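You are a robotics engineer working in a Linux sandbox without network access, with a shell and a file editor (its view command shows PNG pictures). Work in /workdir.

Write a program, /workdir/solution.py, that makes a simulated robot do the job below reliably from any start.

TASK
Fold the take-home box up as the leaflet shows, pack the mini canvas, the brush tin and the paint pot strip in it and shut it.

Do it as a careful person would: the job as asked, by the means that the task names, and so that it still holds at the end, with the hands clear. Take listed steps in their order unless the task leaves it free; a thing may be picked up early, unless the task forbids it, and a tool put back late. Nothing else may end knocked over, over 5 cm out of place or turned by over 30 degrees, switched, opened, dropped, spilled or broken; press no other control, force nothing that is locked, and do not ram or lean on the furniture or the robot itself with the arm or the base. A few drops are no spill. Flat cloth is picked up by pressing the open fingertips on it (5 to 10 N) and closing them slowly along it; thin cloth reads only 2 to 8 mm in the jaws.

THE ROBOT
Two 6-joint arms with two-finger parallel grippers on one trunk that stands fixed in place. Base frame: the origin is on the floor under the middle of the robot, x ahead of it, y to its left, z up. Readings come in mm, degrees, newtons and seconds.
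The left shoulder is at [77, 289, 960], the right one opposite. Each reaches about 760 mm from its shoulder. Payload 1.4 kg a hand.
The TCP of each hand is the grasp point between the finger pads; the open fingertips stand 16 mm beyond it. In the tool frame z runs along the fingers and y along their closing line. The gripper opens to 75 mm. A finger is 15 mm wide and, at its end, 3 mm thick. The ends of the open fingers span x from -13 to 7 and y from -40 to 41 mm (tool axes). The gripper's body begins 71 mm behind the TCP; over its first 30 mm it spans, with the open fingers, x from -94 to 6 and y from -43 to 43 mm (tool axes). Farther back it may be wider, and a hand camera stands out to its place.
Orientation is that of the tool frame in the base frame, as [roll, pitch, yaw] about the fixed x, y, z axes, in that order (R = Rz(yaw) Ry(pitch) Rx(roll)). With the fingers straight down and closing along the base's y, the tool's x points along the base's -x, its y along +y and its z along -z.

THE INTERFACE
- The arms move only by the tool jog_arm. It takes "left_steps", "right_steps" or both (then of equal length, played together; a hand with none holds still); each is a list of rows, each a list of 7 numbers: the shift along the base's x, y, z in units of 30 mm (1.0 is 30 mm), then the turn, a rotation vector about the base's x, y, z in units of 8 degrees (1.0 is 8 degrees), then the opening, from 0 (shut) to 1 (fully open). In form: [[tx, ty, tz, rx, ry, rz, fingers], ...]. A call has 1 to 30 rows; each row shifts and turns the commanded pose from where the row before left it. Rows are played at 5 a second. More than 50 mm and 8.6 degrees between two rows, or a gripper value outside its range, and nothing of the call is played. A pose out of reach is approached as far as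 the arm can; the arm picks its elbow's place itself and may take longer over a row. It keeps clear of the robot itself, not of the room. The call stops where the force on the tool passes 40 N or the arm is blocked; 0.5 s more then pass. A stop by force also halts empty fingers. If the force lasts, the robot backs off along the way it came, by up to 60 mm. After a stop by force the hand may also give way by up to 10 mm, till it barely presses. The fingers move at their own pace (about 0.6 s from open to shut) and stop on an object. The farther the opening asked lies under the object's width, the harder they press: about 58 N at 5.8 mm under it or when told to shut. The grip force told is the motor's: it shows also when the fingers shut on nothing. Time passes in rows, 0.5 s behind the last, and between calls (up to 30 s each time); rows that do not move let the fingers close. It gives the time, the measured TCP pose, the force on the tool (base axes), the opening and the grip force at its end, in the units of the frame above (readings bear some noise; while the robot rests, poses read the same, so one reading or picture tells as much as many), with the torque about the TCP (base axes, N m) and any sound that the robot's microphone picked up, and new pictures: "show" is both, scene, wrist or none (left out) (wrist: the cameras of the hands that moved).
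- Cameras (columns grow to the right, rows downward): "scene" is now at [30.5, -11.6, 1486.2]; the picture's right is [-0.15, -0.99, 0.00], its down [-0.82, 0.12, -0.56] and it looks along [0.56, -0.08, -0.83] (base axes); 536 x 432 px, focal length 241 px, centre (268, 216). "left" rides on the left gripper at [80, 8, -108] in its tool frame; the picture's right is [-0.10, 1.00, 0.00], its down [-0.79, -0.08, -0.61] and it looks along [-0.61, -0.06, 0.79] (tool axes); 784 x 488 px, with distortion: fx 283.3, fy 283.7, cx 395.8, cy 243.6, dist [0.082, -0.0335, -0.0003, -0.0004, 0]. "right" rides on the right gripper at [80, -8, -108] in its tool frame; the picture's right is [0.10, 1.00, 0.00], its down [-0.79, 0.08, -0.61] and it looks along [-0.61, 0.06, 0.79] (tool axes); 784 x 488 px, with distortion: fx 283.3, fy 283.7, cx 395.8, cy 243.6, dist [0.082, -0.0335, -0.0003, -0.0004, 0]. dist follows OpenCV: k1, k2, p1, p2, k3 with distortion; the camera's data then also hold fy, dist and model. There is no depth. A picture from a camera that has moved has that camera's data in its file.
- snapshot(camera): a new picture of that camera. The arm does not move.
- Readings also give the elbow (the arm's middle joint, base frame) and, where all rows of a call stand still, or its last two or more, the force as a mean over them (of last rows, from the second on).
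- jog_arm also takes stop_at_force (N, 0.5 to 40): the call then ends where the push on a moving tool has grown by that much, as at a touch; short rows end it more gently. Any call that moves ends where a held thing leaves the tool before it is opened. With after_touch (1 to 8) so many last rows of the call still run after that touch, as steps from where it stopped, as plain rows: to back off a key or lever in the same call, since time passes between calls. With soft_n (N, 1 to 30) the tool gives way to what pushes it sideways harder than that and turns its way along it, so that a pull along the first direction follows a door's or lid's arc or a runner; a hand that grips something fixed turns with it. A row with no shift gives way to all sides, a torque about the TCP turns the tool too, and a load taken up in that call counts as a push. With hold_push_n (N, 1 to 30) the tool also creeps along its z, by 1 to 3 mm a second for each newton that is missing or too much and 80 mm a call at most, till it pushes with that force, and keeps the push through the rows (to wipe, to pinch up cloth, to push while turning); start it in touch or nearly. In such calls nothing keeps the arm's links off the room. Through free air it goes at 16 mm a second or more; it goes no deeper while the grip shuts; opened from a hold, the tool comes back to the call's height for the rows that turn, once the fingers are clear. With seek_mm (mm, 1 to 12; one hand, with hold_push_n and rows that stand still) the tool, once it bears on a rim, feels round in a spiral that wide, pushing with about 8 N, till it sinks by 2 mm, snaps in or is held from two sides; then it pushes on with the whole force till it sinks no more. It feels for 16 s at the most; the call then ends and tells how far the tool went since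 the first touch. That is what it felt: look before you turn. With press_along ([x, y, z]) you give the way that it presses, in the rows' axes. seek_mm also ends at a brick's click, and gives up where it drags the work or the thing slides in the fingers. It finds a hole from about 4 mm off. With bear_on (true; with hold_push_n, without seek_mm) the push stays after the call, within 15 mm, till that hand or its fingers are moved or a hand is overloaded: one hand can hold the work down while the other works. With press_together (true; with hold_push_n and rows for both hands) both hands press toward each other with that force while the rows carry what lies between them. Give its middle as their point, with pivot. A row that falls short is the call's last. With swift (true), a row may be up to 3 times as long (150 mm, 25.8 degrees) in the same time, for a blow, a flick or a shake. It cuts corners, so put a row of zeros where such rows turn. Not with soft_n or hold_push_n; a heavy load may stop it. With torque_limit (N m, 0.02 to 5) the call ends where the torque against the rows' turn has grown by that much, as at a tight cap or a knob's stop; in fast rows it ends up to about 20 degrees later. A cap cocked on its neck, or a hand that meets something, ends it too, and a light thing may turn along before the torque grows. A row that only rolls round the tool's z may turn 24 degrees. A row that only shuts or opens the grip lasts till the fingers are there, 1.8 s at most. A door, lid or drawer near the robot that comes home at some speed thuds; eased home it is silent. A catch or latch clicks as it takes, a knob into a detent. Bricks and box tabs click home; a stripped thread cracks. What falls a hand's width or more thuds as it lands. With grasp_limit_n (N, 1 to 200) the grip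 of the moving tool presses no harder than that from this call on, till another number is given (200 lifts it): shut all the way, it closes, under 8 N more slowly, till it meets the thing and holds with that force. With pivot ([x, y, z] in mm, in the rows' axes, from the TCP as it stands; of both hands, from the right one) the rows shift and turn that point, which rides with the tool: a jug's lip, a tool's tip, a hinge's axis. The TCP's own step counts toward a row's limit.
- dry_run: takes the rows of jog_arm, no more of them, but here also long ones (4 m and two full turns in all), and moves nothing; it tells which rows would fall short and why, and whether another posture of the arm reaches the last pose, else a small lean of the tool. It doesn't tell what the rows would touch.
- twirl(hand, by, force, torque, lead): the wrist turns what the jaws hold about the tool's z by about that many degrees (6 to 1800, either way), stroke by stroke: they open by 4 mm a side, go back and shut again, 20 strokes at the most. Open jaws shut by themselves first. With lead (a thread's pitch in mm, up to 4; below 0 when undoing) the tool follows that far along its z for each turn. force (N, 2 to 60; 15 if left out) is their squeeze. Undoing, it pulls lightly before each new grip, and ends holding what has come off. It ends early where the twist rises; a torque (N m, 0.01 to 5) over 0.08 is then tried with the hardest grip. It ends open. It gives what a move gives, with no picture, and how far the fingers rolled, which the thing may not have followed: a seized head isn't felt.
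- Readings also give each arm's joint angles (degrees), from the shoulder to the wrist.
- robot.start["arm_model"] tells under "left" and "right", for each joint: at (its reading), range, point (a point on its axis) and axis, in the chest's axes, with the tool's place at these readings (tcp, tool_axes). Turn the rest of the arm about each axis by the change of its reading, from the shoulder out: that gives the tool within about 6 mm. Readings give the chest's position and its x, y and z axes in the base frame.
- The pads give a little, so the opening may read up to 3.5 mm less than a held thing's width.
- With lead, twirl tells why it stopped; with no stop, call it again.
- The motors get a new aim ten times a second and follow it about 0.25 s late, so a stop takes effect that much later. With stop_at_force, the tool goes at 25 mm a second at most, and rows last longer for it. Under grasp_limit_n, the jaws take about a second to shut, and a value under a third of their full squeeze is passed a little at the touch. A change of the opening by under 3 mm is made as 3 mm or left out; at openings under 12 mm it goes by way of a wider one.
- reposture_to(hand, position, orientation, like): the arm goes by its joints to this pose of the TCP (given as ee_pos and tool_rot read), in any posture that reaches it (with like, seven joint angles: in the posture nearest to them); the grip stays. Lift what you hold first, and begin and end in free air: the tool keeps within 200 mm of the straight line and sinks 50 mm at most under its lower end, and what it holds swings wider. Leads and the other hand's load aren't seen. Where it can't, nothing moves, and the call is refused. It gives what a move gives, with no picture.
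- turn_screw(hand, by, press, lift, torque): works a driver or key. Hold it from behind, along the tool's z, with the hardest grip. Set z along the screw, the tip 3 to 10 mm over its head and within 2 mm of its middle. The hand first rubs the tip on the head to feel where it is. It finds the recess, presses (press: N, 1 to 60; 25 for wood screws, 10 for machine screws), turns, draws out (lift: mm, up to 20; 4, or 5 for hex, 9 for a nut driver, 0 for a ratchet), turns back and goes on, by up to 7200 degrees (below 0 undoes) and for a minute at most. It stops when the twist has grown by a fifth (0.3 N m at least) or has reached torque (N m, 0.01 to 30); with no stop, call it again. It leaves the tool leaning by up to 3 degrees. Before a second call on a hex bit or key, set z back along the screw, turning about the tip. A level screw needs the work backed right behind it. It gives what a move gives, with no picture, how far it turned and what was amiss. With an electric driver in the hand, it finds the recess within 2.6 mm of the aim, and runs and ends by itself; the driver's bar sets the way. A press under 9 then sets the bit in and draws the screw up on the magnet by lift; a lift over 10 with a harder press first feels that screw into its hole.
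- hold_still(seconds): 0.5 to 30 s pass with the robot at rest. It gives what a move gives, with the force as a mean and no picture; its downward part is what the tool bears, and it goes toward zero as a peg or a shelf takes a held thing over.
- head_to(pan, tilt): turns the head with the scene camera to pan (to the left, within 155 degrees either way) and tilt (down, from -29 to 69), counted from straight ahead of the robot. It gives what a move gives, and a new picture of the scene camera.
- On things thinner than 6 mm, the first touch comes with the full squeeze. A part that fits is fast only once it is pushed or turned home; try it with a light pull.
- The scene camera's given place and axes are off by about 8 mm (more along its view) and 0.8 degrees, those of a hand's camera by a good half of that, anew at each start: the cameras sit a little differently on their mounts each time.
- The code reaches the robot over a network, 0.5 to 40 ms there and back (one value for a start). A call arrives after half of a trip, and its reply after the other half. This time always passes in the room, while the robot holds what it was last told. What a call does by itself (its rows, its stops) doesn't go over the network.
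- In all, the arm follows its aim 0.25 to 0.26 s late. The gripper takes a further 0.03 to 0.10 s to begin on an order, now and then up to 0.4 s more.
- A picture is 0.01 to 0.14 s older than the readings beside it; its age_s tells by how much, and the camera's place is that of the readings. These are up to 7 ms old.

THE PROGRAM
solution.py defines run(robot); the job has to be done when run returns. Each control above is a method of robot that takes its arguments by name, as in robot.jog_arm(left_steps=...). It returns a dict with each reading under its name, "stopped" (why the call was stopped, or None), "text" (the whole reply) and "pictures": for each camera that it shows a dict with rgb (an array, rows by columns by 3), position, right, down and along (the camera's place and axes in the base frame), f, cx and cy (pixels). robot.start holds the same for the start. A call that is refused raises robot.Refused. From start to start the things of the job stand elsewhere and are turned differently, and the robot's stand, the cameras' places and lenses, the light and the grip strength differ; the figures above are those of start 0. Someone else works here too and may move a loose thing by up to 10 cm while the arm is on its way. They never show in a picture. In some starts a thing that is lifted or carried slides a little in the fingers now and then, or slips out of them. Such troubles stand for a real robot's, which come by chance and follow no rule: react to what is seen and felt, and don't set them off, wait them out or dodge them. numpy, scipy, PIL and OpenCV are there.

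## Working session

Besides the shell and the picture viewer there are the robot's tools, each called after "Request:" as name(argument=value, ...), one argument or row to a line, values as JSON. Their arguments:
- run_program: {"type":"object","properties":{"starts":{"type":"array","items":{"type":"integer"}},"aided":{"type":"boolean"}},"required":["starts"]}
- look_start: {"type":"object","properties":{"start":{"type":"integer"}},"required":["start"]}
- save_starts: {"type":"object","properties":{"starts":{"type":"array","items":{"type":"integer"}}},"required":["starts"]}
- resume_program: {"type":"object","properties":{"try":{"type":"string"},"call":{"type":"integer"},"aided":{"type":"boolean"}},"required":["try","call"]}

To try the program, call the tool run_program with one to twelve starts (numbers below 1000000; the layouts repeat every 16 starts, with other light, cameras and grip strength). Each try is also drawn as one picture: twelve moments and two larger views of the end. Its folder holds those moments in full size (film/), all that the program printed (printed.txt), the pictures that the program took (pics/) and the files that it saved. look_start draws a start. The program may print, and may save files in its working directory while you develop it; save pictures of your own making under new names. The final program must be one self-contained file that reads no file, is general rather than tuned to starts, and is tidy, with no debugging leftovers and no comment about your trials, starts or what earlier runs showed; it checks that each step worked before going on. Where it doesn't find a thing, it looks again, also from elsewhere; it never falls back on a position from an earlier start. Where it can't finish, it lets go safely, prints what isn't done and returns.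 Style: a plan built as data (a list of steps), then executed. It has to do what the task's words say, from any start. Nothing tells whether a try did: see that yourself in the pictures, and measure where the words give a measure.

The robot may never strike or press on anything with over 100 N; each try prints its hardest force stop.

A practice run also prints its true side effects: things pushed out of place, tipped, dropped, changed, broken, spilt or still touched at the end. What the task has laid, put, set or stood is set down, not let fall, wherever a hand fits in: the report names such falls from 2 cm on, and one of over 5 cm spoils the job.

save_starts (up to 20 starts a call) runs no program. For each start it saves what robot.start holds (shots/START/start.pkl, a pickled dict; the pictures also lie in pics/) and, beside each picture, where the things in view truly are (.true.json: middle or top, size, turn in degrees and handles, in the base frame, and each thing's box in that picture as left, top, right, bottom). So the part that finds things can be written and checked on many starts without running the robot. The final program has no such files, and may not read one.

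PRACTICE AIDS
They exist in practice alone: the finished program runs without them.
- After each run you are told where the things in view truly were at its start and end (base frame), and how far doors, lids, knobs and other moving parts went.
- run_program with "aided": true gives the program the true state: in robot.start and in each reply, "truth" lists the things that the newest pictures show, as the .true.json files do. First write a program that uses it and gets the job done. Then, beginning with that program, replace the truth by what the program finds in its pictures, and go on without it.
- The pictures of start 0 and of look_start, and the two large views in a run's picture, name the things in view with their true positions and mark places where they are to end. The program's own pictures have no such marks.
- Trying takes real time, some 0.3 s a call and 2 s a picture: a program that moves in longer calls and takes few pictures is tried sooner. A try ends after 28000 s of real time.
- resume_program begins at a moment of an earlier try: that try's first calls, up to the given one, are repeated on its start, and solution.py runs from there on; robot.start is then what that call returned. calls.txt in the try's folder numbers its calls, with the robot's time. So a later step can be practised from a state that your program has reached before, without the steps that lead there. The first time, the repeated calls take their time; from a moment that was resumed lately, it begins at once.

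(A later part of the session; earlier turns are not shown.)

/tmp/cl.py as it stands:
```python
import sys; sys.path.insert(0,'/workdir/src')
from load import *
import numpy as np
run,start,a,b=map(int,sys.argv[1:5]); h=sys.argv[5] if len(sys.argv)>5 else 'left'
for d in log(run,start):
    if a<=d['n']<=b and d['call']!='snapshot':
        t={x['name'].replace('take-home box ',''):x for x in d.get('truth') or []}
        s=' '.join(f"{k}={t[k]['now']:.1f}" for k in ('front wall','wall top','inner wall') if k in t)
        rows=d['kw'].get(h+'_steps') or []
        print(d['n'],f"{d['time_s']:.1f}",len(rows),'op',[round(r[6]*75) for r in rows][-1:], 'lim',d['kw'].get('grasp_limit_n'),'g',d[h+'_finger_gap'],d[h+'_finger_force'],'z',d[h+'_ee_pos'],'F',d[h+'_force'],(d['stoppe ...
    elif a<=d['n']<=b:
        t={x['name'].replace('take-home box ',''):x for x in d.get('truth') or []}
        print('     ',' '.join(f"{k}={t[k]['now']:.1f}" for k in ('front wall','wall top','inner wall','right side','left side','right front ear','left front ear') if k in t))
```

```bash
cd /workdir/src; awk '/== bring the tub/{p=1} p' ../runs/092_start75/log.txt | cut -c1-170 | head -70; echo ======; awk '/== fold the back wall/{p=1} p' ../runs/092_start74/log.txt | cut -c1-170 | head -80;  awk '/== fold the flap/{p=1} /== fold the far wing up/{p=0} p' ../runs/092_start74/log.txt | cut -c1-170
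```

```text
CKPT 21 785 == bring the tub within reach of both hands t=1211
787 aim [247|93%] r -0.3,0.2,0.1,-0.6,0.4,0.9 
799 look [467,364|85,87%] off=1.3,-2.4,0.3 top:90/80 inner:90/99 bearN=92 box=380,-119,731,188,0
CKPT 22 801 == pack the brush tin t=1233
804 look [459,350|86,85%] off=1.7,-2.6,0.2 top:90/80 inner:90/99 
806 sight brush tin [-1. -1.  1.] 
806 carry right (15, 0, 8, 180) to [ 376. -115.  278.] at 395,203,108 true 388,184,738,108 
811 grip r -44,-301,-1 e=7,-1,-9/-1,1,0 F=-1,-1,7 g=38.9/24 
818 down r 12,15,6 e=2,1,-5/1,-0,-0 F=1,-1,9 g=36.2/24 
824 look [487,384|86,83%] off=1.9,-3.4,0.1 top:90/80 inner:90/99 
825 sight brush tin [  -4.     4.  -182.6] 
825 left it at 372,-111,275 true 370,-131,741,96 
CKPT 23 825 == pack the mini canvas t=1276
829 look [438,517|88,84%] off=0.8,-3.0,0.4 top:90/80 inner:90/99 
831 sight mini canvas [-5. -6.  3.] 
831 carry left (0, -22, 8, 180) to [ 426. -110.  457.] at 485,178,134 true 482,162,738,135 
836 grip l -140,-256,18 e=-2,6,7/1,1,-1 F=-1,-0,-1 g=0.0/20 
841 sight mini canvas [16. 14.  3.] 
841 left it at 501,192,137 true 497,177,738,138 
845 look [443,515|88,84%] off=1.0,-3.2,0.3 top:90/80 inner:90/99 
847 sight mini canvas [0. 2. 2.] 
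847 carry left (0, -15, 8, 180) to [ 425. -109.  458.] at 501,194,139 true 497,177,738,138 
852 grip l -156,-277,9 e=-0,-0,-1/0,0,-0 F=1,-1,3 g=50.0/26 
858 down l -40,13,11 e=-1,-0,-2/0,0,-0 F=0,-1,8 g=49.9/26 
   ! 861  left hand out of reach, approached as far as the arm can: ro
865 look [397,495|80,83%] off=2.7,-2.7,-0.2 top:90/80 inner:90/99 
866 sight mini canvas [   0.     3.  -360.7] 
866 left it at 425,-106,457 true 424,-125,741,97 
CKPT 24 866 == pack the paint pot strip t=1349
870 look [445,380|84,87%] off=2.1,-3.6,0.1 top:90/80 inner:90/99 
872 sight paint pot strip None 
878 look [450,362|86,84%] off=2.4,-4.0,0.1 top:90/80 inner:90/99 
880 sight paint pot strip None 
886 look [442,338|84,86%] off=1.6,-2.8,0.2 top:90/80 inner:90/99 
888 sight paint pot strip None 
894 look [446,381|85,88%] off=2.0,-3.6,0.1 top:90/80 inner:90/99 
896 sight paint pot strip None 
899 TROUBLE the paint pot strip is not where it seems 
902 look [442,356|85,84%] off=2.3,-3.9,0.1 top:90/80 inner:90/99 
904 look [448,319|86,82%] off=1.9,-2.7,0.2 top:90/80 inner:90/99 
906 sight paint pot strip None 
912 look [450,326|85,81%] off=2.0,-2.7,0.1 top:90/80 inner:90/99 
914 sight paint pot strip None 
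920 look [449,367|85,84%] off=2.1,-3.9,0.2 top:90/80 inner:90/99 
922 sight paint pot strip None 
928 look [438,332|84,84%] off=1.7,-2.8,0.2 top:90/80 inner:90/99 
930 sight paint pot strip None 
933 TROUBLE the paint pot strip is not where it seems 
936 look [446,317|85,79%] off=1.9,-2.6,0.2 top:90/80 inner:90/99 
938 look [446,372|85,86%] off=2.1,-3.8,0.1 top:90/80 inner:90/99 
940 sight paint pot strip None 
946 look [445,362|85,85%] off=2.2,-3.7,0.1 top:90/80 inner:90/99 
948 sight paint pot strip None 
954 look [448,370|85,85%] off=1.9,-3.5,0.2 top:90/80 inner:90/99 
956 sight paint pot strip None 
962 look [441,374|84,85%] off=2.1,-3.6,0.1 top:90/80 inner:90/99 
964 sight paint pot strip None 
967 TROUBLE the paint pot strip is not where it seems 
970 look [438,334|84,84%] off=1.6,-2.6,0.2 top:90/80 inner:90/99 
972 look [449,377|86,87%] off=1.8,-3.8,0.2 top:90/80 inner:90/99 
974 sight paint pot strip None 
980 look [435,327|83,82%] off=1.7,-2.7,0.2 top:90/80 inner:90/99 
982 sight paint pot strip None 
988 look [443,373|84,86%] off=2.1,-3.7,0.1 top:90/80 inner:90/99 
990 sight paint pot strip None 
996 look [444,375|84,86%] off=2.2,-3.8,0.1 top:90/80 inner:90/99 
998 sight paint pot strip None 
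1001 TROUBLE the paint pot strip is not where it seems 
1004 look [440,334|84,84%] off=1.8,-2.4,0.1 top:90/80 inner:90/99 
1006 look [445,372|84,86%] off=1.9,-3.4,0.1 top:90/80 inner:90/99 
======
CKPT 25 750 == fold the back wall up t=1219
753 aim [181|85%] l -0.1,0.0,-0.2,2.8,1.4,-0.3 
757 steady l 88,-58,40 e=1,2,0/0,0,-0 F=-1,0,9 g=2.5/23 
759 aim [202|92%] r -0.0,-0.0,0.2,-2.1,-3.3,-1.3 
766 grip r -2,333,22 e=-2,2,2/-0,0,-0 F=-1,2,-0 g=2.1/54 top=80 flap=54
770 up r -0,82,245 e=0,1,4/1,1,1 F=1,4,-0 g=2.1/54 back=80 lid=10 flap=46 box=385,-106,733,185,1
781 look [297,466,223|78,85,86%] off=1.7,-1.6,-0.8 top:90/80 inner:90/99 flap:95/54 back=33 lid=-0 flap=54 box=385,-107,731,185,0
CKPT 26 781 == shut the lid t=1281
783 aim [292|76%] l -0.0,0.2,-0.2,1.1,0.4,-0.4 
789 fork l 11,-86,44 e=1,2,-2/-0,-0,-0 F=1,-3,12 g=21.1/5 
791 aim [147|88%] r 0.1,0.3,0.1,-0.6,0.7,-0.7 fearF=91
798 over r -10,69,111 e=-9,2,7/-1,2,-0 F=3,-0,1 g=74.5/0 bearF=90 back=90 lid=35
802 L50 x=[ 0.3 -0.2  0.3] r 1,70,75 e=1,-0,-4/0,0,0 F=-4,3,0 g=74.5/0 lid=50
804 L59 x=[ 0.2 -0.   0.7] r 2,66,69 e=2,-0,-2/-0,0,-0 F=-5,1,2 g=74.7/0 lid=58
808 L67 x=[ 0.7 -0.6 -0.2] r -3,65,68 e=-3,1,5/0,0,1 F=1,1,-1 g=74.5/0 lid=60
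CKPT l 808 812 ready l 9,-116,63 e=-1,2,0/0,0,-0 F=-1,2,-2 g=0.0/41 inner=98
817 swept x=[ 0.3 -0.8  0.2] l 8,-73,62 e=-2,-0,-1/0,-0,1 F=2,-5,-1 g=0.0/42 lid=53 flap=85 box=385,-105,731,185,0
821 down x=[ 0.4 -1.8  0.6] l 12,-74,45 e=1,1,-2/-0,-0,0 F=-1,-0,3 g=0.0/41 back=86 lid=60 flap=74
823 L73 r -3,66,76 e=-3,5,16/-1,1,-1 F=-1,5,12 g=74.7/1 
825 L78 r -4,70,80 e=-4,10,22/0,1,-0 F=3,6,12 g=74.7/1 bearN=90 back=84 lid=63 flap=70
827 L82 r -4,71,82 e=-4,12,27/0,1,-0 F=2,5,16 g=74.7/1 bearN=89 bearF=89
827 left l 11,-75,44 e=1,0,-3/-0,-0,0 F=1,-3,1 g=0.0/41 
829 out l 8,-108,86 e=-2,2,1/0,0,-0 F=-2,2,-1 g=0.0/42 back=89 lid=66 flap=36 box=387,-101,731,184,0
837 pressed l -1,-66,56 e=-0,-4,-0/-1,0,2 F=-0,-4,11 g=39.7/0 back=86 lid=76 flap=107 box=381,-115,731,188,0
847 unexplained flap 88 back=45 lid=42 flap=64 box=377,-139,731,184,0
847 look [340,432,291|82,80,87%] off=0.7,-1.0,-1.0 top:90/81 inner:90/98 wingN:102/98 
849 aim [339|88%] l -0.1,0.3,-0.7,1.3,1.3,1.1 
856 fork l 15,-86,45 e=4,2,-2/0,-1,-1 F=2,-3,12 g=21.5/5 
859 aim [69|88%] r 0.2,0.5,-0.1,-0.6,0.7,-1.1 
863 over r -7,67,109 e=-7,-1,6/0,1,0 F=-0,2,-2 g=74.5/0 back=77 lid=55
867 L50 x=[ 0.3  0.9 -4.6] r -1,63,86 e=-1,-7,7/-3,1,-0 F=-1,1,9 g=74.9/2 bearN=98 bearF=98 back=82 lid=58 wingN=95 wingF=95
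871 L59 x=[ 0.4  0.7 -6.4] r -1,61,80 e=-1,-5,9/-2,-0,-1 F=-1,1,15 g=73.5/0 bearN=90 bearF=90 back=85 lid=70
875 L67 x=[ 0.2 -0.4 -7.7] r -1,59,78 e=-1,-5,14/-3,-0,-1 F=-3,4,21 g=73.5/0 lid=76
CKPT l 875 879 ready l 10,-113,74 e=0,4,10/1,0,-0 F=-3,1,-1 g=0.0/37 back=87 lid=86 flap=57
885 swept x=[-0.2  5.7 -5. ] l 10,-84,65 e=-1,-11,2/-2,-1,1 F=2,-13,8 g=0.0/37 box=376,-141,731,184,0
890 down x=[-0.7  7.2 -8.5] l 10,-83,61 e=0,-8,14/-1,-1,0 F=-1,-14,17 g=0.0/36 lid=87 flap=52 box=376,-143,731,184,0
897 ready l 7,-116,72 e=-3,2,9/1,1,0 F=0,-0,-2 g=0.0/36 back=90 lid=85
906 swept x=[-0.1  0.7 -2.6] l 10,-77,64 e=-1,-4,1/-1,-0,0 F=-1,-6,6 g=0.0/36 back=87 lid=89 flap=35
911 down x=[-1.   4.8 -8.8] l 10,-77,60 e=0,-2,13/1,-1,-0 F=-0,-10,16 g=0.0/37 lid=90 flap=20
918 ready l 11,-118,63 e=1,-0,0/-0,0,-0 F=3,-2,-0 g=0.0/37 back=84 lid=64 flap=42
925 swept x=[ 0.1 -2.2 -0.8] l 10,-73,59 e=-1,0,-4/-0,-0,0 F=3,-5,-0 g=0.0/36 flap=49
929 down x=[ 0.3 -3.5  0. ] l 9,-72,49 e=-1,3,2/1,0,-0 F=1,0,4 g=0.0/36 flap=58
931 L73 r -11,78,75 e=-10,16,15/1,3,-1 F=-1,8,12 g=74.5/0 flap=57
933 L78 r -11,79,77 e=-10,19,20/2,4,-1 F=-1,9,18 g=74.5/0 
935 L82 r -12,80,80 e=-11,20,25/3,4,-1 F=3,7,18 g=74.5/0 
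935 left l 9,-72,49 e=-1,3,2/1,-0,-0 F=1,-4,3 g=0.0/36 
937 out l 10,-106,94 e=0,4,9/1,0,-0 F=-2,3,-1 g=0.0/36 back=86 lid=73 flap=12 box=378,-137,731,183,0
944 pressed l 18,-85,21 e=17,-21,-34/-6,-4,1 F=-1,-0,2 g=40.1/0 back=87 lid=87 flap=-8 box=369,-201,731,193,0
948 TROUBLE the lid is not under the fingers back=49 lid=54 flap=-1 box=362,-196,731,193,0
953 unexplained flap 18 back=52 lid=56 flap=5 box=355,-170,731,188,0
953 look [385,361|87,88%] off=0.4,-0.1,0.3 top:90/81 inner:90/98 
955 aim [367|87%] l -0.2,0.1,-0.0,0.5,1.5,1.0 
961 fork l 11,-85,45 e=1,3,-2/-0,-0,-0 F=2,-3,11 g=21.5/5 top=82
963 TROUBLE the right hand cannot reach [ 384. -345. 1022.] [-20.8  29.3  61.4  96.9  61.  -29.9] 
970 unexplained flap 26 
970 look [315,452|92,88%] off=-0.4,-0.4,0.3 top:90/82 inner:90/98 wingF:89/95 
972 aim [339|85%] l -0.2,0.0,0.1,-0.9,1.5,0.7 
980 fork l 13,-89,47 e=2,-0,0/0,-1,-1 F=1,-5,13 g=20.3/4 inner=97
980 TROUBLE the right hand cannot reach [ 384. -346. 1022.] [-20.9  29.3  61.4  97.   61.1 -30. ] 
986 look [300,449|90,84%] off=-0.4,0.6,0.3 top:90/83 inner:90/96 flap:11/5 wingF:88/95 top=83
Traceback (most recent call last):
  File "solution.py", line 2240, in dev
    perform(job, step)
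    ~~~~~~~^^^^^^^^^^^
  File "solution.py", line 2079, in perform
    raise Trouble(trouble)
<run_path>.Trouble: the right hand cannot reach [ 384. -346. 1022.] [-20.9  29.3  61.4  97.   61.1 -30. ]
FAILED shut the lid: Trouble(Trouble('the right hand cannot reach [ 384. -346. 1022.] [-20.9  29.3  61.4  97.   61.1 -30. ]')) [] t=1611
real 03:59:23 - 04:56:23
CKPT 14 387 == fold the flap in t=618
387 stroke flap from -1: 56 0 1 score 10 
389 aim [132|87%] r 0.2,0.4,-0.3,-2.0,-4.5,0.7 
393 landed -2.5 w-2.4 r -2,341,2 e=-2,0,0/-1,0,-0 F=1,0,20 g=42.6/13 
395 tipped True w-4.5 r -2,338,14 e=-2,0,1/-0,1,1 F=-2,3,14 g=40.5/15 flap=29
397 top w-6.6 r -2,329,24 e=-2,-1,2/1,0,0 F=-2,0,12 g=38.4/11 flap=61
400 caught 29 r -2,338,5 e=-2,2,2/0,1,-0 F=-1,2,10 g=37.4/10 flap=30
402 tilted r -2,327,21 e=-2,1,1/0,0,0 F=-2,2,11 g=36.3/3 flap=88
   ! 403 stopped in row 3 (right hand): the held thing left the tool; the comma
406 reached 111 r -2,325,26 e=0,0,0/0,-0,0 F=1,-0,3 g=26.6/4 flap=98 box=386,-166,731,183,0
408 caught 60 r -3,327,3 e=-2,-0,1/-1,1,0 F=1,2,9 g=26.6/0 flap=54 box=387,-160,731,183,0
   ! 409 stopped in row 3 (right hand): the held thing left the tool; the comma
411 tilted r -2,324,5 e=-0,-0,0/-0,-0,0 F=1,0,2 g=18.2/2 flap=74
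413 reached 124 r -2,324,5 e=-0,-0,0/-0,-0,0 F=1,-1,1 g=18.2/1 
422 look [455,341,139|94,78,89%] off=1.0,-2.0,-0.3 bearF:93/88 top:90/79 inner:90/100 flap:59/56 flap=56 box=386,-158,731,183,0
```

```bash
cd /workdir/src; python3 /tmp/cl.py 92 64 434 447 right | cut -c1-200; python3 /tmp/cl.py 92 64 452 458 right | cut -c1-200; awk '/== find the blank/{p=1} /== turn the near back/{p=0} p' ../runs/092_start64/log.txt | cut -c1-150 | grep -v "aim \[" | head -120
```

```text
      front wall=-0.0 wall top=-0.2 inner wall=0.2 right side=77.9 left side=74.3 right front ear=-0.6 left front ear=0.2
435 712.8 16 op [70] lim None g 69.9 0.1 z [505.7, -94.1, 821.9] F [-0.7, 0.2, 0.9] 
      front wall=-0.0 wall top=-0.2 inner wall=0.2 right side=77.9 left side=74.3 right front ear=-0.6 left front ear=0.2
437 714.8 6 op [70] lim None g 69.9 0.2 z [521.4, -88.6, 778.1] F [-0.2, -0.1, 2.2] 
438 716.2 4 op [70] lim None g 70.1 0.6 z [520.4, -87.1, 778.0] F [-2.8, -1.9, 2.5] 
439 717.5 4 op [70] lim None g 69.9 0.0 z [507.2, -89.6, 767.0] F [-3.3, -2.1, 0.3] 
440 719.0 5 op [70] lim None g 69.9 0.1 z [522.9, -83.0, 812.6] F [1.3, -0.7, -0.7] 
441 722.0 11 op [0] lim 200 g 0.0 44.1 z [522.6, -83.5, 812.6] F [2.1, 2.0, -0.5] 
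442 723.9 6 op [26] lim 200 g 26.0 0.0 z [523.3, -83.0, 812.9] F [1.7, 0.4, 0.4] 
443 724.8 2 op [26] lim None g 26.0 0.0 z [514.4, -88.1, 816.3] F [-2.3, -1.1, 1.1] 
      front wall=-0.0 wall top=-0.1 inner wall=0.1 right side=77.9 left side=59.2 right front ear=-0.6 left front ear=-1.4
445 726.3 3 op [26] lim None g 26.0 0.0 z [520.4, -91.6, 856.4] F [-1.2, -0.1, -0.9] 
446 727.4 1 op [26] lim None g 26.0 0.1 z [526.5, -87.2, 887.3] F [3.1, 1.7, 0.7] 
447 730.9 15 op [75] lim None g 74.9 0.0 z [392.0, -294.9, 972.9] F [-0.8, 0.2, -1.3] 
452 738.2 6 op [70] lim None g 69.7 0.0 z [497.8, -92.2, 757.0] F [-4.4, -2.3, 0.5] 
453 739.7 5 op [70] lim None g 69.7 0.1 z [522.6, -79.5, 813.8] F [0.5, -1.2, -1.0] 
454 741.2 5 op [70] lim None g 69.7 0.1 z [508.9, -85.6, 771.9] F [-0.7, -0.4, 1.0] 
455 742.5 4 op [70] lim None g 69.7 0.1 z [509.4, -84.0, 778.5] F [4.2, 1.7, -0.6] 
456 745.3 11 op [0] lim 200 g 0.0 42.3 z [510.3, -82.8, 778.8] F [2.3, 1.1, -1.3] 
457 747.6 6 op [26] lim 200 g 26.0 0.1 z [509.5, -83.1, 778.8] F [4.9, 2.8, -0.6] 
458 748.7 2 op [26] lim None g 26.0 0.1 z [505.9, -85.0, 793.5] F [3.9, 2.0, -0.9] 
== find the blank and the things to pack t=0
2 table 352.0 728.0 342.0 [243|98%] off=0.0,0.0,0.0  box=492,-295,731,171,0
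== find the hands t=2
4 mount [  80.7   10.9 -110. ] was [  79.3    8.  -107.1] 
6 mount [  75.6   -6.2 -106.8] was [  79.    -6.9 -109.1] 
== make room t=6
10 sight paint pot strip [1. 0. 0.] 
10 carry left (0, 8, 0, 0) to [402. 213.  84.] at 499,4,84 true 495,9,739,84 
15 grip l 47,-298,6 e=-0,0,0/0,0,0 F=0,-2,3 g=24.3/22 
21 down l 178,-488,10 e=0,1,3/-0,-0,0 F=-0,-2,8 g=24.3/22 
26 sight paint pot strip [ 0. -1. -1.] 
26 left it at 402,212,83 true 392,212,739,83 
   ! 36 stopped in row 6 (right hand): the arm was blocked (hand on something 
38 lag [-0. -5.] 
39 lag [ 3. -5.] 
40 lag [ 3. -5.] 
46 dragged right 16 at 574,-29,133 true 578,-25,738,133 
58 lag [ 4. -4.] 
59 lag [ 4. -5.] 
60 lag [ 4. -4.] 
66 dragged right 16 at 492,5,139 true 491,11,738,140 
68 sight brush tin [1. 4. 1.] 
68 carry left (0, -15, 0, 180) to [512. 263. 139.] at 493,9,140 true 491,11,738,140 
72 grip l 55,-301,3 e=1,1,-4/0,-0,-0 F=3,-1,3 g=35.3/22 
78 down l 75,-555,7 e=-1,0,0/0,0,-0 F=-0,-1,6 g=35.3/23 
83 sight brush tin [ 5. -4.  0.] 
83 left it at 517,259,139 true 507,263,738,139 
CKPT 3 83 == lay the blank straight t=130
99 look [236,196|97,98%] off=0.1,0.4,0.3  box=431,-234,731,173,0
109 lag [-4. -5. -2. -4.] box=414,-205,732,180,0
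110 lag [-4. -5.  1. -5.] 
111 lag [-4. -5.  1. -5.] 
121 look [211,205|96,99%] off=0.9,-0.2,0.5  
CKPT 4 122 == calibrate the left hand t=183
135 mount [  81.5   10.9 -109.7] was [  80.7   10.9 -110. ] 
CKPT 5 135 == calibrate the right hand t=204
149 mount [  75.7   -5.8 -106.7] was [  75.6   -6.2 -106.8] 
CKPT 6 149 == fold the far side up t=226
149 stroke sideF from -0: 56 55 -1 score -5 
155 landed -2.5 w-3.3 r -114,56,3 e=1,1,1/0,-0,-0 F=4,1,22 g=50.0/10 
157 tipped True w-3.7 r -112,56,14 e=0,1,0/0,1,-0 F=-2,-2,12 g=49.6/14 sideF=29
159 top w-6.2 r -101,56,23 e=2,1,-2/-1,-0,0 F=1,-0,14 g=47.1/12 sideF=58 box=411,-204,731,180,0
162 caught 29 r -110,56,4 e=0,1,1/0,1,1 F=-1,0,8 g=45.0/9 sideF=29
   ! 163 stopped in row 16 (right hand): the held thing left the tool; the comm
165 tilted r -100,56,19 e=-0,-0,0/-0,-0,0 F=2,0,3 g=42.4/4 sideF=77
167 reached 96 r -100,56,19 e=-0,-0,1/-0,-0,0 F=1,1,1 g=42.2/4 
169 caught 51 r -102,56,3 e=1,1,0/1,-0,0 F=-1,0,10 g=30.6/3 sideF=54 box=414,-205,731,180,0
   ! 170 stopped in row 4 (right hand): the held thing left the tool; the comma
172 tilted r -102,57,6 e=0,-0,0/-0,-0,-0 F=1,0,3 g=30.2/2 sideF=70
174 reached 113 r -102,57,6 e=0,-0,0/0,-0,-0 F=0,-0,2 g=30.2/1 
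   ! 176 stopped in row 8 (right hand): the held thing left the tool; the comma
   ! 177 stopped in row 1 (right hand): the held thing left the tool; the comma
178 caught 61 r -94,56,2 e=0,-0,0/-0,-0,0 F=-1,0,1 g=21.9/3 sideF=65 box=409,-205,731,181,0
180 tilted r -88,54,10 e=4,-1,-3/-0,-1,-0 F=1,1,15 g=21.9/4 sideF=119
184 reached 125 r -87,54,9 e=2,-1,-1/-0,-0,-0 F=0,-1,16 g=18.2/19 sideF=123
192 look [268,264,130|90,98,98%] off=2.1,-0.1,-0.2  sideF=70
192 stroke sideF from 67: 56 55 -1 score -4 
199 caught 67 r -94,54,2 e=3,-1,-0/0,-0,0 F=0,-2,10 g=18.6/1 sideF=76 box=415,-204,731,181,0
   ! 200 stopped in row 19 (right hand): the arm was blocked; the commanded pos
202 tilted r -91,53,9 e=-1,-0,1/-0,0,0 F=-1,0,-0 g=16.1/1 sideF=127 box=413,-205,731,181,0
204 reached 129 r -91,53,9 e=-1,-0,1/-0,0,0 F=-2,0,1 g=16.1/1 
212 look [308,251,139|91,94,90%] off=1.6,0.6,0.1  sideF=74 box=411,-205,731,181,0
CKPT 7 212 == fold the near side up t=344
219 lag [8. 1.] box=449,-204,731,181,0
226 look [255,273|92,98%] off=2.3,0.2,-0.4  box=457,-204,731,181,0
226 stroke sideN from 0: 35 0 1 score 4 
234 landed -2.5 w-2.8 r 112,0,1 e=-3,0,-0/0,1,-0 F=0,2,18 g=50.5/8 bearN=2 box=460,-204,731,180,0
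236 tipped True w-4.3 r 108,1,15 e=-3,2,1/-0,-1,-0 F=3,-1,19 g=49.0/16 sideN=29
238 top w-4.8 r 106,2,19 e=-4,2,0/-0,0,-1 F=3,1,15 g=48.5/17 sideN=38
242 rolled 30 d13 to 54 g60 r 100,6,19 e=-0,6,-0/1,-1,-0 F=7,1,21 g=57.8/7 sideN=45
244 closed g10 r 100,6,19 e=-0,6,-0/0,-1,-0 F=7,0,20 g=57.6/7 
249 glance [76,187|96,96%] off=2.0,0.2,0.4 sideF:69/73 sideN=21
251 rolled 30 d14 to 58 g60 r 103,0,19 e=5,1,-0/-1,-2,-1 F=7,-0,22 g=57.4/4 sideN=44
253 closed g10 r 103,0,19 e=5,1,-0/-1,-2,-1 F=8,-1,22 g=57.2/3 
258 glance [76,188|94,96%] off=2.0,0.2,0.3  sideN=22
260 rolled 30 d14 to 59 g59 r 99,4,19 e=1,4,-0/0,-1,-1 F=8,1,22 g=56.6/6 sideN=57 box=462,-204,731,180,0
262 closed g10 r 99,4,19 e=1,4,-0/-0,-1,-1 F=7,0,23 g=56.6/6 
267 glance [76,188|97,97%] off=1.8,0.6,0.3  sideN=29
269 rolled 30 d17 to 69 g57 r 101,3,19 e=6,3,0/0,-2,-1 F=8,-1,24 g=54.1/7 sideN=56
271 closed g12 r 101,3,19 e=6,3,0/-0,-2,-1 F=7,-0,23 g=54.1/8 
275 glance [74,185|96,97%] off=2.4,1.0,0.3  sideN=30
282 look [288,264,126|95,98,95%] off=1.7,-0.0,0.4  
282 stroke sideN from 30: 30 0 1 score 10 
288 rolled 30 d18 to 73 g56 r 95,3,18 e=3,3,-0/0,-1,-0 F=8,0,23 g=52.6/5 sideN=66 box=464,-204,731,180,0
290 closed g13 r 95,3,18 e=2,3,-0/0,-1,-0 F=8,-0,23 g=52.6/4 
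295 glance [75,185|97,95%] off=2.2,0.4,0.5  sideN=36
297 rolled 30 d20 to 79 g54 r 96,2,17 e=6,2,-0/0,-2,-0 F=8,-0,23 g=50.5/0 sideN=67 box=467,-204,731,180,0
300 closed g14 r 96,2,17 e=9,2,2/0,-3,-1 F=8,-1,23 g=48.6/7 
305 glance [73,177|97,95%] off=1.8,0.5,0.4  sideN=36 box=469,-204,731,180,0
   ! 306 stopped in row 21 (right hand): the force on the tool passed its limit
308 rolled 30 d20 to 80 g53 r 101,1,12 e=1,-1,1/-0,-0,0 F=-0,-0,0 g=54.3/1 sideN=50
310 closed g14 r 101,1,12 e=1,-1,0/-0,-0,0 F=-1,0,1 g=54.3/1 
315 glance [69,186|96,98%] off=2.7,0.5,-0.3  sideN=36 box=478,-205,731,180,0
317 rolled 25 d20 to 71 g56 r 92,6,15 e=-0,6,-1/1,1,0 F=9,1,20 g=53.8/0 sideN=72
325 closed g15 r 77,6,7 e=3,5,0/1,-1,0 F=7,-1,20 g=11.6/5 sideN=116 box=482,-206,731,180,0
330 glance [99,169|93,94%] off=1.6,0.9,-0.1  sideN=66
337 look [367,340,185|90,96,95%] off=1.7,1.2,-0.0 sideN:62/66 
351 look [385,327|92,93%] off=1.1,-0.1,-0.2 sideN:61/65 sideF=73 box=464,-208,731,180,0
351 stroke sideN from 61: 30 0 1 score 10 
357 rolled 25 d39 to 91 g58 r 74,5,16 e=0,5,-0/0,-0,-0 F=7,-0,23 g=54.9/0 sideN=91
363 closed g28 r 63,5,10 e=2,5,-0/0,-1,-0 F=8,-0,21 g=25.5/7 sideN=137 fearN=-5 bearN=-4
368 glance [106,165|95,92%] off=1.3,0.6,-0.1  sideN=78 fearN=-1 bearN=-1 box=466,-209,731,180,0
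375 look [345,318,176|87,90,96%] off=2.4,0.7,-0.1  
```

```bash
cd /workdir/runs; for s in 65 66 67 68 71 73; do echo "## $s"; awk '/== fold the back wall/{p=1} p' 092_start$s/log.txt | grep -E "grip|ready|swept|down|L[0-9]|out|pressed|TROUBLE|END|FAILED|Error" | cut -c1-130; done; tail -5 092_start68/log.txt | cut -c1-200; ls 092_start75/pics | awk -F_ '$1>1000' | head -0; grep -n "snapshot" 092_start75/calls.txt | awk -F'[: ]' '$2>=866 && $2<=876'; cat /tmp/mont.py
```

```text
## 65
980 grip r -3,327,25 e=-3,0,1/0,1,0 F=1,-2,1 g=2.1/50 flap=64
1014 L50 x=[ 0.8  0.3 -0.5] r -3,72,80 e=-3,1,1/0,1,0 F=-3,-0,1 g=74.5/0 lid=47
1017 L59 x=[1.  0.7 0.3] r 0,69,71 e=0,3,0/1,-1,0 F=-3,-1,1 g=74.5/0 lid=56
1021 L67 x=[1.2 1.1 1.5] r -0,63,63 e=-1,-1,-0/1,-0,0 F=-2,2,0 g=74.5/0 lid=66
CKPT l 1021 1025 ready l 7,-117,64 e=-2,1,0/0,0,0 F=-4,1,-2 g=0.0/36 
1031 swept x=[ 0.1 -1.2  0.5] l 12,-72,62 e=2,1,-1/0,-0,0 F=2,-4,-1 g=0.0/35 lid=62 flap=100 box=398,-94,731,184,0
1035 down x=[-0.1 -2.3  0.9] l 12,-73,45 e=2,2,-2/-0,-0,0 F=0,-1,2 g=0.0/36 back=88 lid=66 flap=96
1037 L73 r -1,59,62 e=-1,-3,2/1,-0,1 F=3,2,3 g=74.8/1 back=90 lid=69 flap=102
1039 L78 r -1,60,64 e=-1,-0,7/1,-0,0 F=2,2,6 g=74.8/1 
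1041 L82 r -1,64,51 e=-1,4,-4/3,-1,0 F=2,0,7 g=74.8/0 bearN=89 back=87 lid=87 flap=109
1043 out l 9,-106,87 e=-1,3,2/1,0,-0 F=-3,3,-2 g=0.0/35 lid=90 flap=89
1048 pressed l 6,-65,52 e=6,-3,-4/-1,-1,-0 F=-0,-2,11 g=39.8/0 lid=94 flap=85
END [] t=1734
## 66
1000 grip r -2,325,22 e=-2,-1,-3/-0,-0,0 F=-1,-0,0 g=2.0/59 flap=69
1036 L50 x=[-0.4  1.2  1.4] r 2,69,75 e=2,-2,-4/0,-0,-1 F=1,1,2 g=74.8/0 lid=51
1038 L59 x=[-0.5  1.4  1.5] r 1,65,70 e=1,-1,-1/-0,0,-0 F=4,1,2 g=74.9/1 lid=57
1042 L67 x=[0.1 0.8 0.9] r -3,65,64 e=-3,1,1/1,1,-0 F=0,1,2 g=74.8/0 lid=64
CKPT l 1042 1046 ready l 8,-118,63 e=-2,0,0/0,0,-0 F=-3,1,-0 g=0.0/45 
1052 swept x=[-0.1 -1.2  0.6] l 12,-71,61 e=2,2,-2/-0,-0,0 F=4,-4,-1 g=0.0/45 flap=99
1057 down x=[ 0.2 -3.3  2.3] l 10,-72,43 e=-0,3,-4/0,0,-0 F=-4,1,-2 g=0.0/45 lid=66 flap=98
1059 L73 r -2,64,61 e=-2,2,1/1,1,-0 F=-3,2,5 g=74.9/1 lid=69 flap=102
1061 L78 r -2,64,62 e=-2,4,4/0,1,-0 F=1,2,7 g=75.0/1 lid=71 flap=104
1063 L82 r -2,65,50 e=-1,6,-5/2,1,-1 F=0,2,9 g=75.0/1 bearN=89 bearF=89 back=87 lid=88 flap=109
1065 out l 9,-109,83 e=-1,1,-2/0,-0,-0 F=-4,3,-1 g=0.0/45 lid=91 flap=88 box=444,-100,731,182,0
1071 pressed l 7,-64,52 e=7,-2,-3/-1,-1,-0 F=1,-1,10 g=39.8/0 lid=94 flap=85
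END [] t=1787
## 67
796 grip r -4,329,25 e=-4,3,-0/1,1,-0 F=-1,-1,-0 g=2.2/50 flap=68
832 L50 x=[ 1.2  0.6 -0.5] r -1,64,80 e=-1,-7,1/0,0,1 F=-3,1,2 g=74.4/0 lid=50
836 L59 x=[1.6 1.3 1.3] r -0,64,68 e=-0,-2,-2/1,-0,0 F=-2,2,0 g=74.4/0 lid=60
838 L67 x=[1.5 1.6 1.6] r 2,62,62 e=1,-2,-1/1,-1,0 F=0,-0,2 g=74.4/0 lid=66
CKPT l 838 842 ready l 13,-120,63 e=3,-2,0/-1,-1,0 F=3,-2,1 g=0.0/35 box=378,-98,731,180,0
848 swept x=[-0.1 -0.8  2. ] l 12,-73,61 e=2,0,-2/-0,-1,1 F=4,-5,-3 g=0.0/35 lid=63 flap=103 box=377,-96,731,180,0
853 down x=[-0.1 -1.9  1.7] l 8,-72,47 e=-1,3,0/1,0,0 F=1,-0,1 g=0.0/35 back=88 lid=70
855 L73 r 2,63,61 e=1,0,1/2,-1,1 F=1,2,5 g=74.4/1 back=90
857 L78 r 1,63,57 e=0,3,-1/3,-1,1 F=1,1,6 g=74.4/1 lid=76 flap=109
859 L82 r 1,67,51 e=0,7,-4/4,-1,1 F=3,2,9 g=74.4/0 bearN=90 bearF=90 back=87 lid=87
861 out l 8,-111,86 e=-2,-1,1/-0,-0,1 F=-3,2,-2 g=0.0/35 flap=90 box=378,-94,731,180,0
869 pressed l 5,-65,52 e=4,-2,-4/-1,-1,-0 F=0,-2,11 g=39.8/0 lid=94 flap=85
END [] t=1404
## 68
775 grip r -1,328,21 e=-1,-1,-1/-0,0,-0 F=0,-1,3 g=2.0/52 flap=58
807 L50 x=[-0.   0.9 -0.1] r 1,68,81 e=1,-2,2/0,-0,0 F=3,-1,2 g=74.4/0 lid=47
809 L59 x=[-0.   1.2  0.2] r 0,65,70 e=0,-1,-1/0,0,0 F=-3,0,0 g=74.6/1 lid=58
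811 L67 x=[-0.1  1.1  0.2] r 1,65,63 e=1,1,-0/1,0,0 F=1,1,3 g=74.6/1 lid=64
CKPT l 811 815 ready l 8,-116,64 e=-2,2,1/0,0,0 F=1,-3,0 g=0.0/37 lid=65
819 swept x=[ 0.  -1.1  1.4] l 10,-72,61 e=0,1,-2/0,0,0 F=1,-5,-3 g=0.0/37 lid=64 flap=101
823 down x=[-0.1 -2.2  1.9] l 11,-73,46 e=1,2,-1/0,0,-0 F=1,-1,2 g=0.0/38 back=87 lid=72 flap=97
825 L73 r 0,68,60 e=0,5,0/1,1,0 F=-3,3,4 g=74.6/1 back=88 flap=99
827 L78 r 0,66,60 e=1,5,2/1,1,0 F=-1,1,7 g=74.6/0 back=90 flap=105
829 L82 r -1,68,54 e=-0,9,-1/4,1,1 F=3,-1,3 g=74.6/1 bearN=89 back=87 lid=85 flap=108
831 out l 9,-107,85 e=-1,3,-0/0,0,-0 F=-1,3,-1 g=0.0/38 flap=92
838 pressed l 2,-63,53 e=2,-1,-3/-1,0,-0 F=0,-1,10 g=40.0/0 bearN=92 bearF=92 back=89 lid=93 flap=87
END [] t=1355
## 71
845 grip r 4,327,21 e=4,-4,-0/-1,-1,-0 F=-2,-0,0 g=1.9/59 flap=56
881 L50 x=[-0.2  0.5  0.4] r 0,71,80 e=0,0,1/-0,0,0 F=0,-1,-0 g=74.6/0 lid=47
884 L59 x=[-0.1  1.   1.2] r -0,68,71 e=-0,2,0/-0,0,-0 F=-3,0,0 g=74.6/0 lid=56
887 L67 x=[0.  1.4 2.2] r -1,65,63 e=-1,1,-0/0,0,0 F=0,0,-0 g=74.6/0 lid=64
CKPT l 887 891 ready l 10,-119,62 e=-0,-1,-1/-0,-0,0 F=-2,0,-2 g=0.0/40 
897 swept x=[-0.3 -2.1  0.4] l 10,-68,66 e=-0,5,3/1,0,-0 F=-2,2,-2 g=0.0/41 lid=59 flap=102
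901 down x=[-0.3 -3.1  0.9] l 10,-75,45 e=0,-0,-1/-0,-0,-0 F=-0,0,4 g=0.0/40 back=89 lid=62 flap=91
903 L73 r -2,64,62 e=-2,2,2/1,0,-0 F=1,1,3 g=74.9/1 back=90 lid=68 flap=101
905 L78 r -2,64,61 e=-2,4,4/1,0,-1 F=-1,2,6 g=74.9/0 lid=71 flap=104
907 L82 r -1,66,49 e=-1,7,-6/2,-0,-1 F=1,2,9 g=74.9/0 bearN=90 bearF=89 back=87 lid=87 flap=109
909 out l 9,-110,86 e=-1,-0,1/-0,0,-0 F=-3,2,-1 g=0.0/41 lid=89 flap=90 box=384,-109,731,181,0
914 pressed l 4,-66,53 e=4,-4,-3/-1,-1,-0 F=1,-2,11 g=40.0/0 lid=94 flap=85
END [] t=1570
## 73
812 grip r -2,323,24 e=-2,-2,-0/-0,0,-0 F=1,-1,0 g=1.9/59 flap=68
846 L50 x=[0.2 1.7 0.8] r -0,68,79 e=-0,-2,0/0,0,1 F=2,-1,1 g=74.6/0 lid=48
848 L59 x=[0.2 2.  1.3] r 1,66,68 e=1,-0,-2/0,0,-0 F=-1,1,3 g=74.9/0 lid=57
850 L67 x=[0.2 1.9 1.4] r 1,65,63 e=1,0,-0/0,0,-0 F=0,1,4 g=74.9/1 lid=64
CKPT l 850 854 ready l 13,-119,63 e=3,-1,0/-0,-1,-0 F=2,-0,0 g=0.0/45 lid=65
858 swept x=[-0.1 -0.7  0.9] l 11,-73,59 e=1,0,-4/-0,-0,0 F=2,-4,-2 g=0.0/45 flap=100
862 down x=[-0.2 -2.5  1.2] l 9,-73,46 e=-1,2,-1/0,0,0 F=0,0,2 g=0.0/45 back=87 lid=70 flap=97
864 L73 r 0,65,59 e=0,3,-0/0,1,-0 F=1,2,6 g=74.9/1 back=91 lid=69 flap=102
866 L78 r -0,65,57 e=-0,5,0/1,0,0 F=1,-0,5 g=74.9/1 lid=74 flap=108
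868 L82 r -0,68,53 e=-0,9,-2/3,1,0 F=1,-0,5 g=74.9/1 bearN=89 bearF=89 back=87 lid=85
870 out l 10,-107,86 e=0,3,1/0,-0,-0 F=-2,2,-1 g=0.0/45 flap=92
876 pressed l 2,-64,52 e=2,-2,-4/-1,-0,0 F=-0,0,9 g=40.0/0 back=88 lid=94 flap=86
END [] t=1482
848 unexplained flap 89 sideN=90 sideF=90 bearN=90 back=88 lid=94 flap=86
848 unexplained bearN 88 
848 look [300,376,296|84,86,89%] off=-0.0,-5.4,0.6 bearN:79/90 top:90/80 inner:90/99 flap:71/86 
END [] t=1355
real 04:00:54 - 04:46:21
866:866 1349.5 s snapshot
869:869 1355.1 s snapshot
870:870 1355.5 s snapshot
872:872 1360.0 s snapshot
875:875 1367.0 s snapshot
import sys,cv2,numpy as np
d=sys.argv[1]; cols=int(sys.argv[2]); names=sys.argv[3:]
ims=[]
for n in names:
    im=cv2.imread(f'{d}/pics/{n}.png')
    if 'scene' in n:
        im=cv2.resize(im[170:370,190:430],None,fx=2.2,fy=2.2,interpolation=cv2.INTER_CUBIC)
    im=cv2.resize(im,(640,400))
    cv2.putText(im,n,(5,20),0,0.6,(0,255,255),2); ims.append(im)
while len(ims)%cols: ims.append(0*ims[0])
cv2.imwrite('/tmp/m.png',np.vstack([np.hstack(ims[i:i+cols]) for i in range(0,len(ims),cols)]))
```

```bash
cd /workdir/src; sed -n 1,150p arm.py; python3 - <<'P'
import pickle,numpy as np
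np.set_printoptions(suppress=True,precision=1,linewidth=200)
L=pickle.load(open('/workdir/runs/092_start64/log.pkl','rb'))
for d in L:
    if 435<=d['n']<=442 or 416<=d['n']<=422 or 452<=d['n']<=456:
        if d['call']!='jog_arm': continue
        a=d['arms']['right']; print(d['n'],np.array(d['right_joint angles']),'goal',a['goal'],'cmd',a['q_cmd'],'side',a['side'])
P
```

```text
HANDS = ('left', 'right')
TIP = np.array([2.0, 0.0, 16.0])
LINK_MASSES = (1.24, 0.85, 0.46, 0.35, 0.7)
ERROR_SIZE = np.r_[[2.5] * 6, [0.2, 0.15, 0.6], [1.0] * 3, [10.0] * 3, [0.08] * 6, [0.5] * 3]
ERROR_MEAN = np.r_[[0.0] * 6, [0.05, 0.0, 0.5], 0, 0, 0, 0, 0, 0, [0.2, 0.1, 0.05, 0.0, 0.1, 0.06], 0, 0, 0]

JOINT_STIFFNESS = np.radians([80e3, 80e3, 80e3, 10e3, 10e3, 10e3])

UNMODELLED = np.diag([0.25] * 3 + [1.0] * 3) ** 2
LINK_FLEX = np.array([0.04, 0.04, 0.04, 0.4, 0.4, 0.4])
MOST_LEAD = 92.0

class Arm:
    load, extra, astray = np.zeros(6), np.zeros(3), False

    def __init__(self, start, name):
        self.name = name
        self.kin = Kin(start, name)
        self.read(start)
        cam = Cam(start['pictures'][name])
        p, R = np.array(start[name + '_ee_pos']), rpy(start[name + '_tool_rot'])
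        self.mount_R, self.mount_t = R.T @ cam.R, R.T @ (cam.t - p)
        self.backdrop = cam.rgb
        self.cmd = (p, R)
        self.goal = self.q.copy()
        self.side = np.zeros(6)
        self.up = np.array([0.42, 0.9, 0.75, 0.9, 0.8, 0.7])
        self.down = -np.array([0.42, 1.1, 1.2, 0.9, 0.8, 0.7])
        self.q_cmd = self.q.copy()
        self.opening = 75.0
        self.error = ERROR_MEAN.copy()
        self.fix = np.zeros(6)
        self.seen = []

    def read(self, reply):
        self.q = self.kin.ik(np.array(reply[self.name + '_ee_pos']), rpy(reply[self.name + '_tool_rot']), np.array(reply[self.name + '_joint angles'])[USED], clip=False)[0]
        self.gap, self.squeeze = reply[self.name + '_finger_gap'], reply[self.name + '_finger_force']
        self.force = np.array(reply[self.name + '_force'])

    def gravity(self, q):
        p, R, pts, axs = self.kin.chain(q)
        at = [(pts[1] + pts[2]) / 2, (pts[2] + pts[3]) / 2, (pts[3] + pts[4]) / 2, pts[5], p + R @ [-35, 0, -85]]
        moment = [sum(m * (c - pts[j]) for m, c in zip(LINK_MASSES[j - 1:], at[j - 1:])) for j in (1, 2, 3)]
        return np.array([0, *(np.cross(m, -0.00981 * Z) @ a for m, a in zip(moment, axs[1:4])), 0, 0])

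    def yielding(self, q, wrench):
        """How far the joints' aims must lead for the hand to push with this force (N) and torque (N mm)."""
        return self.torque(q, wrench) / JOINT_STIFFNESS + self.flex(q, wrench)

    def bearable(self, q, wrench):
        """The wrench, scaled down so that the aim doesn't lead so far that the arm counts as blocked."""
        lead = self.kin.jac(q) @ self.yielding(q, wrench)
        return wrench / max(1, np.linalg.norm(lead[:3]) / MOST_LEAD, np.linalg.norm(lead[3:]) / 19)

    def torque(self, q, wrench):
        return self.kin.jac(q).T @ (wrench * np.r_[[180 / np.pi] * 3, 1, 1, 1])

    def flex(self, q, wrench):
        return self.torque(q, wrench) * LINK_FLEX / 1000

    def drag(self, q):
        return np.array([1, 0.4 + 0.125 * abs(self.gravity(q)[1]), 1, 1, 1, 1])

    def joint_error(self, load, side, e):
        return e[:6] + np.r_[0, e[6:9], 0, 0] * load - e[15:21] * side

    def true(self, q=None, side=None, e=None, load=None, fixed=True):
        q = self.q - self.flex(self.q, self.load) if q is None else q
        e = self.error if e is None else e
        p, R = self.kin.fk(q + self.joint_error(self.gravity(q) if load is None else load, self.side if side is None else side, e))
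        Q, base = from_rotvec(e[9:12]), self.kin.point[0]
        p, R = Q @ (p - base) + base + e[12:15], Q @ R
        return (p + self.fix[3:], from_rotvec(self.fix[:3]) @ R) if fixed else (p, R)

    def tip(self):
        p, R = self.true()
        return p + R @ TIP

    def solve(self, p, R, q0=None, side=None):
        q0 = self.goal if q0 is None else q0
        e = self.error
        Q, base = from_rotvec(e[9:12]), self.kin.point[0]
        off = self.joint_error(self.gravity(q0), 0 * q0 if side is None else side, e)
        q, miss = self.kin.ik(Q.T @ (p - self.fix[3:] - e[12:15] - base) + base, Q.T @ from_rotvec(-self.fix[:3]) @ R, q0 + off, clip=False)
        return q - self.joint_error(self.gravity(q - off), 0 * q0 if side is None else side, e), miss

    def reach(self, p, R):
        """Joint angles for a pose, found afresh, or None."""
        toward = p - self.kin.point[0]
        q = np.array([np.degrees(np.arctan2(toward[1], toward[0])), 25, 80, 70, 90, 0.0])
        q[5] = rotvec(self.kin.fk(q)[1].T @ R)[2]
        q, miss = self.solve(p, R, q)
        q = (q + 180) % 360 - 180
        return q if miss < 1 else None

    def slack(self, way, q=None):
        """The least room that the joints keep to their limits along these poses."""
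        q, least = self.reach(*way[0][:2]) if q is None else q, 90
        for p, R, *_ in way:
            if q is None:
                return -90
            q, miss = self.solve(p, R, q)
            hull = HAND_HULL @ R.T + p
            least = min(least, self.margin(q) if miss < 1 else -90, np.maximum(hull[:, 0] - 198, hull[:, 2] - 865).min() / 3)
        return least

    def margin(self, q):
        return np.min(np.minimum(q - self.kin.range[:, 0], self.kin.range[:, 1] - q) - [0, 0, 8, 0, 0, 0])

    def camera(self, pic):
        cam = Cam(pic)
        p, R = self.true()
        cam.R, cam.t = R @ from_rotvec(self.error[21:]) @ self.mount_R, p + R @ self.mount_t
        cam.pivot, cam.mask = p, hand_mask(cam, p, R, hand_parts(self.gap), 4)
        return cam

    def hide(self, cam):
        """Marks what this arm covers in a picture taken from the head."""
        p, R = self.true()
        joints = self.kin.chain(self.q)[2]
        for a, b, radius in zip(joints[1:], joints[2:], (62, 55, 45, 42)):
            for c in np.linspace(a, b, 12):
                depth = (c - cam.t) @ cam.R[:, 2]
                cv2.circle(cam.mask, tuple(int(u) for u in cam.project(c)), int(radius * cam.f[0] * np.linalg.norm(c - cam.t) / max(depth, 150) ** 2), 1, -1)
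        cam.mask |= hand_mask(cam, p, R, hand_parts(self.gap) + [HAND_HULL[:12], HAND_HULL[[0, 1, 2, 3, 12, 13, 14, 15]]], 3)

    def learn(self, cam, spread):
        """Takes in where the hand's camera was found to be; what the arm's model can't explain is kept as a passing fix."""
        q = self.q - self.flex(self.q, self.load)
        self.seen.append((q, self.side.copy(), self.gravity(q), cam.R.copy(), cam.t.copy(), spread))
        self.refit()
        self.fix = UNMODELLED @ np.linalg.solve(UNMODELLED + spread, self.miss(self.seen[-1], self.error))

    def miss(self, obs, e):
        q, side, load, Rc, tc, cov = obs
        p, R = self.true(q, side, e, load, fixed=False)
        Q = Rc @ (R @ from_rotvec(e[21:]) @ self.mount_R).T
        return np.r_[rotvec(Q), tc - p - Q @ R @ self.mount_t]

    def varied(self, most):
        """The newest sightings, with no more than two in like postures."""
        kept = []
        for obs in self.seen[::-1]:
            if len(kept) < most and sum(np.abs(obs[0] - o[0]).max() < 15 for o in kept) < 2:
                kept.append(obs)
        return kept

    def refit(self):
        obs = self.varied(20)
        white = [np.linalg.inv(np.linalg.cholesky(2 * o[5] + UNMODELLED)) for o in obs]
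417 [ -1.8  64.    0.   55.5  67.2  91.3 -98.5] goal [ -0.9  61.2  58.7  64.6  90.9 -97.1] cmd [ -1.   62.7  60.5  63.6  92.3 -99. ] side [-0.1  1.   1.  -1.   1.  -1. ]
418 [ -0.5  61.7   0.   55.8  66.5  90.1 -97.4] goal [ -0.9  61.2  58.7  64.6  90.9 -97.1] cmd [  0.   57.9  60.8  62.7  89.7 -96.4] side [ 1. -1.  1. -1. -1.  1.]
419 [ -1.8  61.4   0.   56.3  65.8  90.9 -97.1] goal [ -0.9  61.2  58.7  64.6  90.9 -97.1] cmd [ -1.8  57.4  60.9  62.5  92.1 -96.1] side [-1. -1.  1. -1.  1.  1.]
420 [ -0.8  60.7   0.   57.2  65.2  91.1 -97. ] goal [ -0.9  61.2  58.7  64.6  90.9 -97.1] cmd [ -0.2  57.2  60.9  62.4  92.1 -96. ] side [ 1. -1.  1. -1.  1.  1.]
421 [ -0.8  60.6   0.   57.   66.1  91.4 -96.8] goal [ -0.9  61.2  58.7  64.6  90.9 -97.1] cmd [ -0.2  57.2  60.9  62.4  92.1 -96. ] side [ 1. -1.  1. -1.  1.  1.]
422 [ -0.3  58.5   0.   60.9  65.2  91.1 -13.2] goal [-0.  60.8 59.4 64.3 90.9 68.3] cmd [ 0.6 61.6 58.5 66.  91.5 70.3] side [ 1.   1.  -1.   1.   0.6  1. ]
435 [ 24.2  66.8   0.   36.5  81.1 102.9  82.9] goal [ 24.   68.5  33.3  82.4 102.2  83.3] cmd [ 24.5  70.3  32.4  83.4 103.4  84.3] side [ 1.  1. -1.  1.  1.  1.]
437 [ 24.3  69.6   0.   40.5  71.2 103.8  83.7] goal [ 24.3  71.1  37.5  75.6 102.7  83.7] cmd [ 24.8  73.   39.7  73.4 103.9  84.7] side [ 1.  1.  1. -1.  1.  1.]
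438 [ 24.3  70.3   0.   39.2  72.3 103.3  84.2] goal [ 24.3  71.1  37.5  75.6 102.7  83.7] cmd [ 24.9  74.1  36.6  76.5 101.9  84.8] side [ 1.  1. -1.  1. -1.  1.]
439 [ 24.4  72.4   0.   37.9  75.1 102.4  83.2] goal [ 24.3  71.1  37.5  75.6 102.7  83.7] cmd [ 25.1  74.8  35.6  77.4 101.4  82.8] side [ 1.  1. -1.  1. -1. -1.]
440 [ 24.5  67.9   0.   36.   76.1 102.8  83.5] goal [ 24.3  71.1  37.5  75.6 102.7  83.7] cmd [ 25.1  66.9  35.3  77.7 103.3  84.5] side [ 1. -1. -1.  1.  1.  1.]
441 [ 24.5  67.4   0.   37.   75.7 103.1  83.5] goal [ 24.3  71.1  37.5  75.6 102.7  83.7] cmd [ 25.1  66.9  35.3  77.7 103.3  84.5] side [ 1. -1. -1.  1.  1.  1.]
442 [ 24.5  67.9   0.   36.   76.2 103.   83.5] goal [ 24.3  71.1  37.5  75.6 102.7  83.7] cmd [ 25.1  66.9  35.3  77.7 103.3  84.5] side [ 1. -1. -1.  1.  1.  1.]
452 [ 24.8  72.8   0.   39.7  75.1 103.1  83.5] goal [ 24.7  71.2  37.4  75.8 102.8  84. ] cmd [ 25.5  74.1  38.2  75.  103.5  84.8] side [ 1.  1.  1. -1.  1.  1.]
453 [ 24.9  68.8   0.   34.1  77.5 103.1  84.2] goal [ 24.7  71.2  37.4  75.8 102.8  84. ] cmd [ 25.6  67.   35.3  77.9 103.4  85.2] side [ 1. -1. -1.  1.  1.  1.]
454 [ 25.   72.3   0.   36.9  75.7 103.1  84.2] goal [ 24.7  71.2  37.4  75.8 102.8  84. ] cmd [ 25.5  73.   37.8  75.4 103.3  85.1] side [ 1.  1.  1. -1.  1.  1.]
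455 [ 25.   70.6   0.   38.7  74.6 102.8  83.8] goal [ 24.7  71.2  37.4  75.8 102.8  84. ] cmd [ 25.5  68.7  38.2  75.5 101.7  83.4] side [ 1. -1.  1. -1. -1. -1.]
456 [ 25.   70.9   0.   38.   74.8 102.6  83.8] goal [ 24.7  71.2  37.4  75.8 102.8  84. ] cmd [ 25.5  68.7  38.2  75.5 101.7  83.4] side [ 1. -1.  1. -1. -1. -1.]
```

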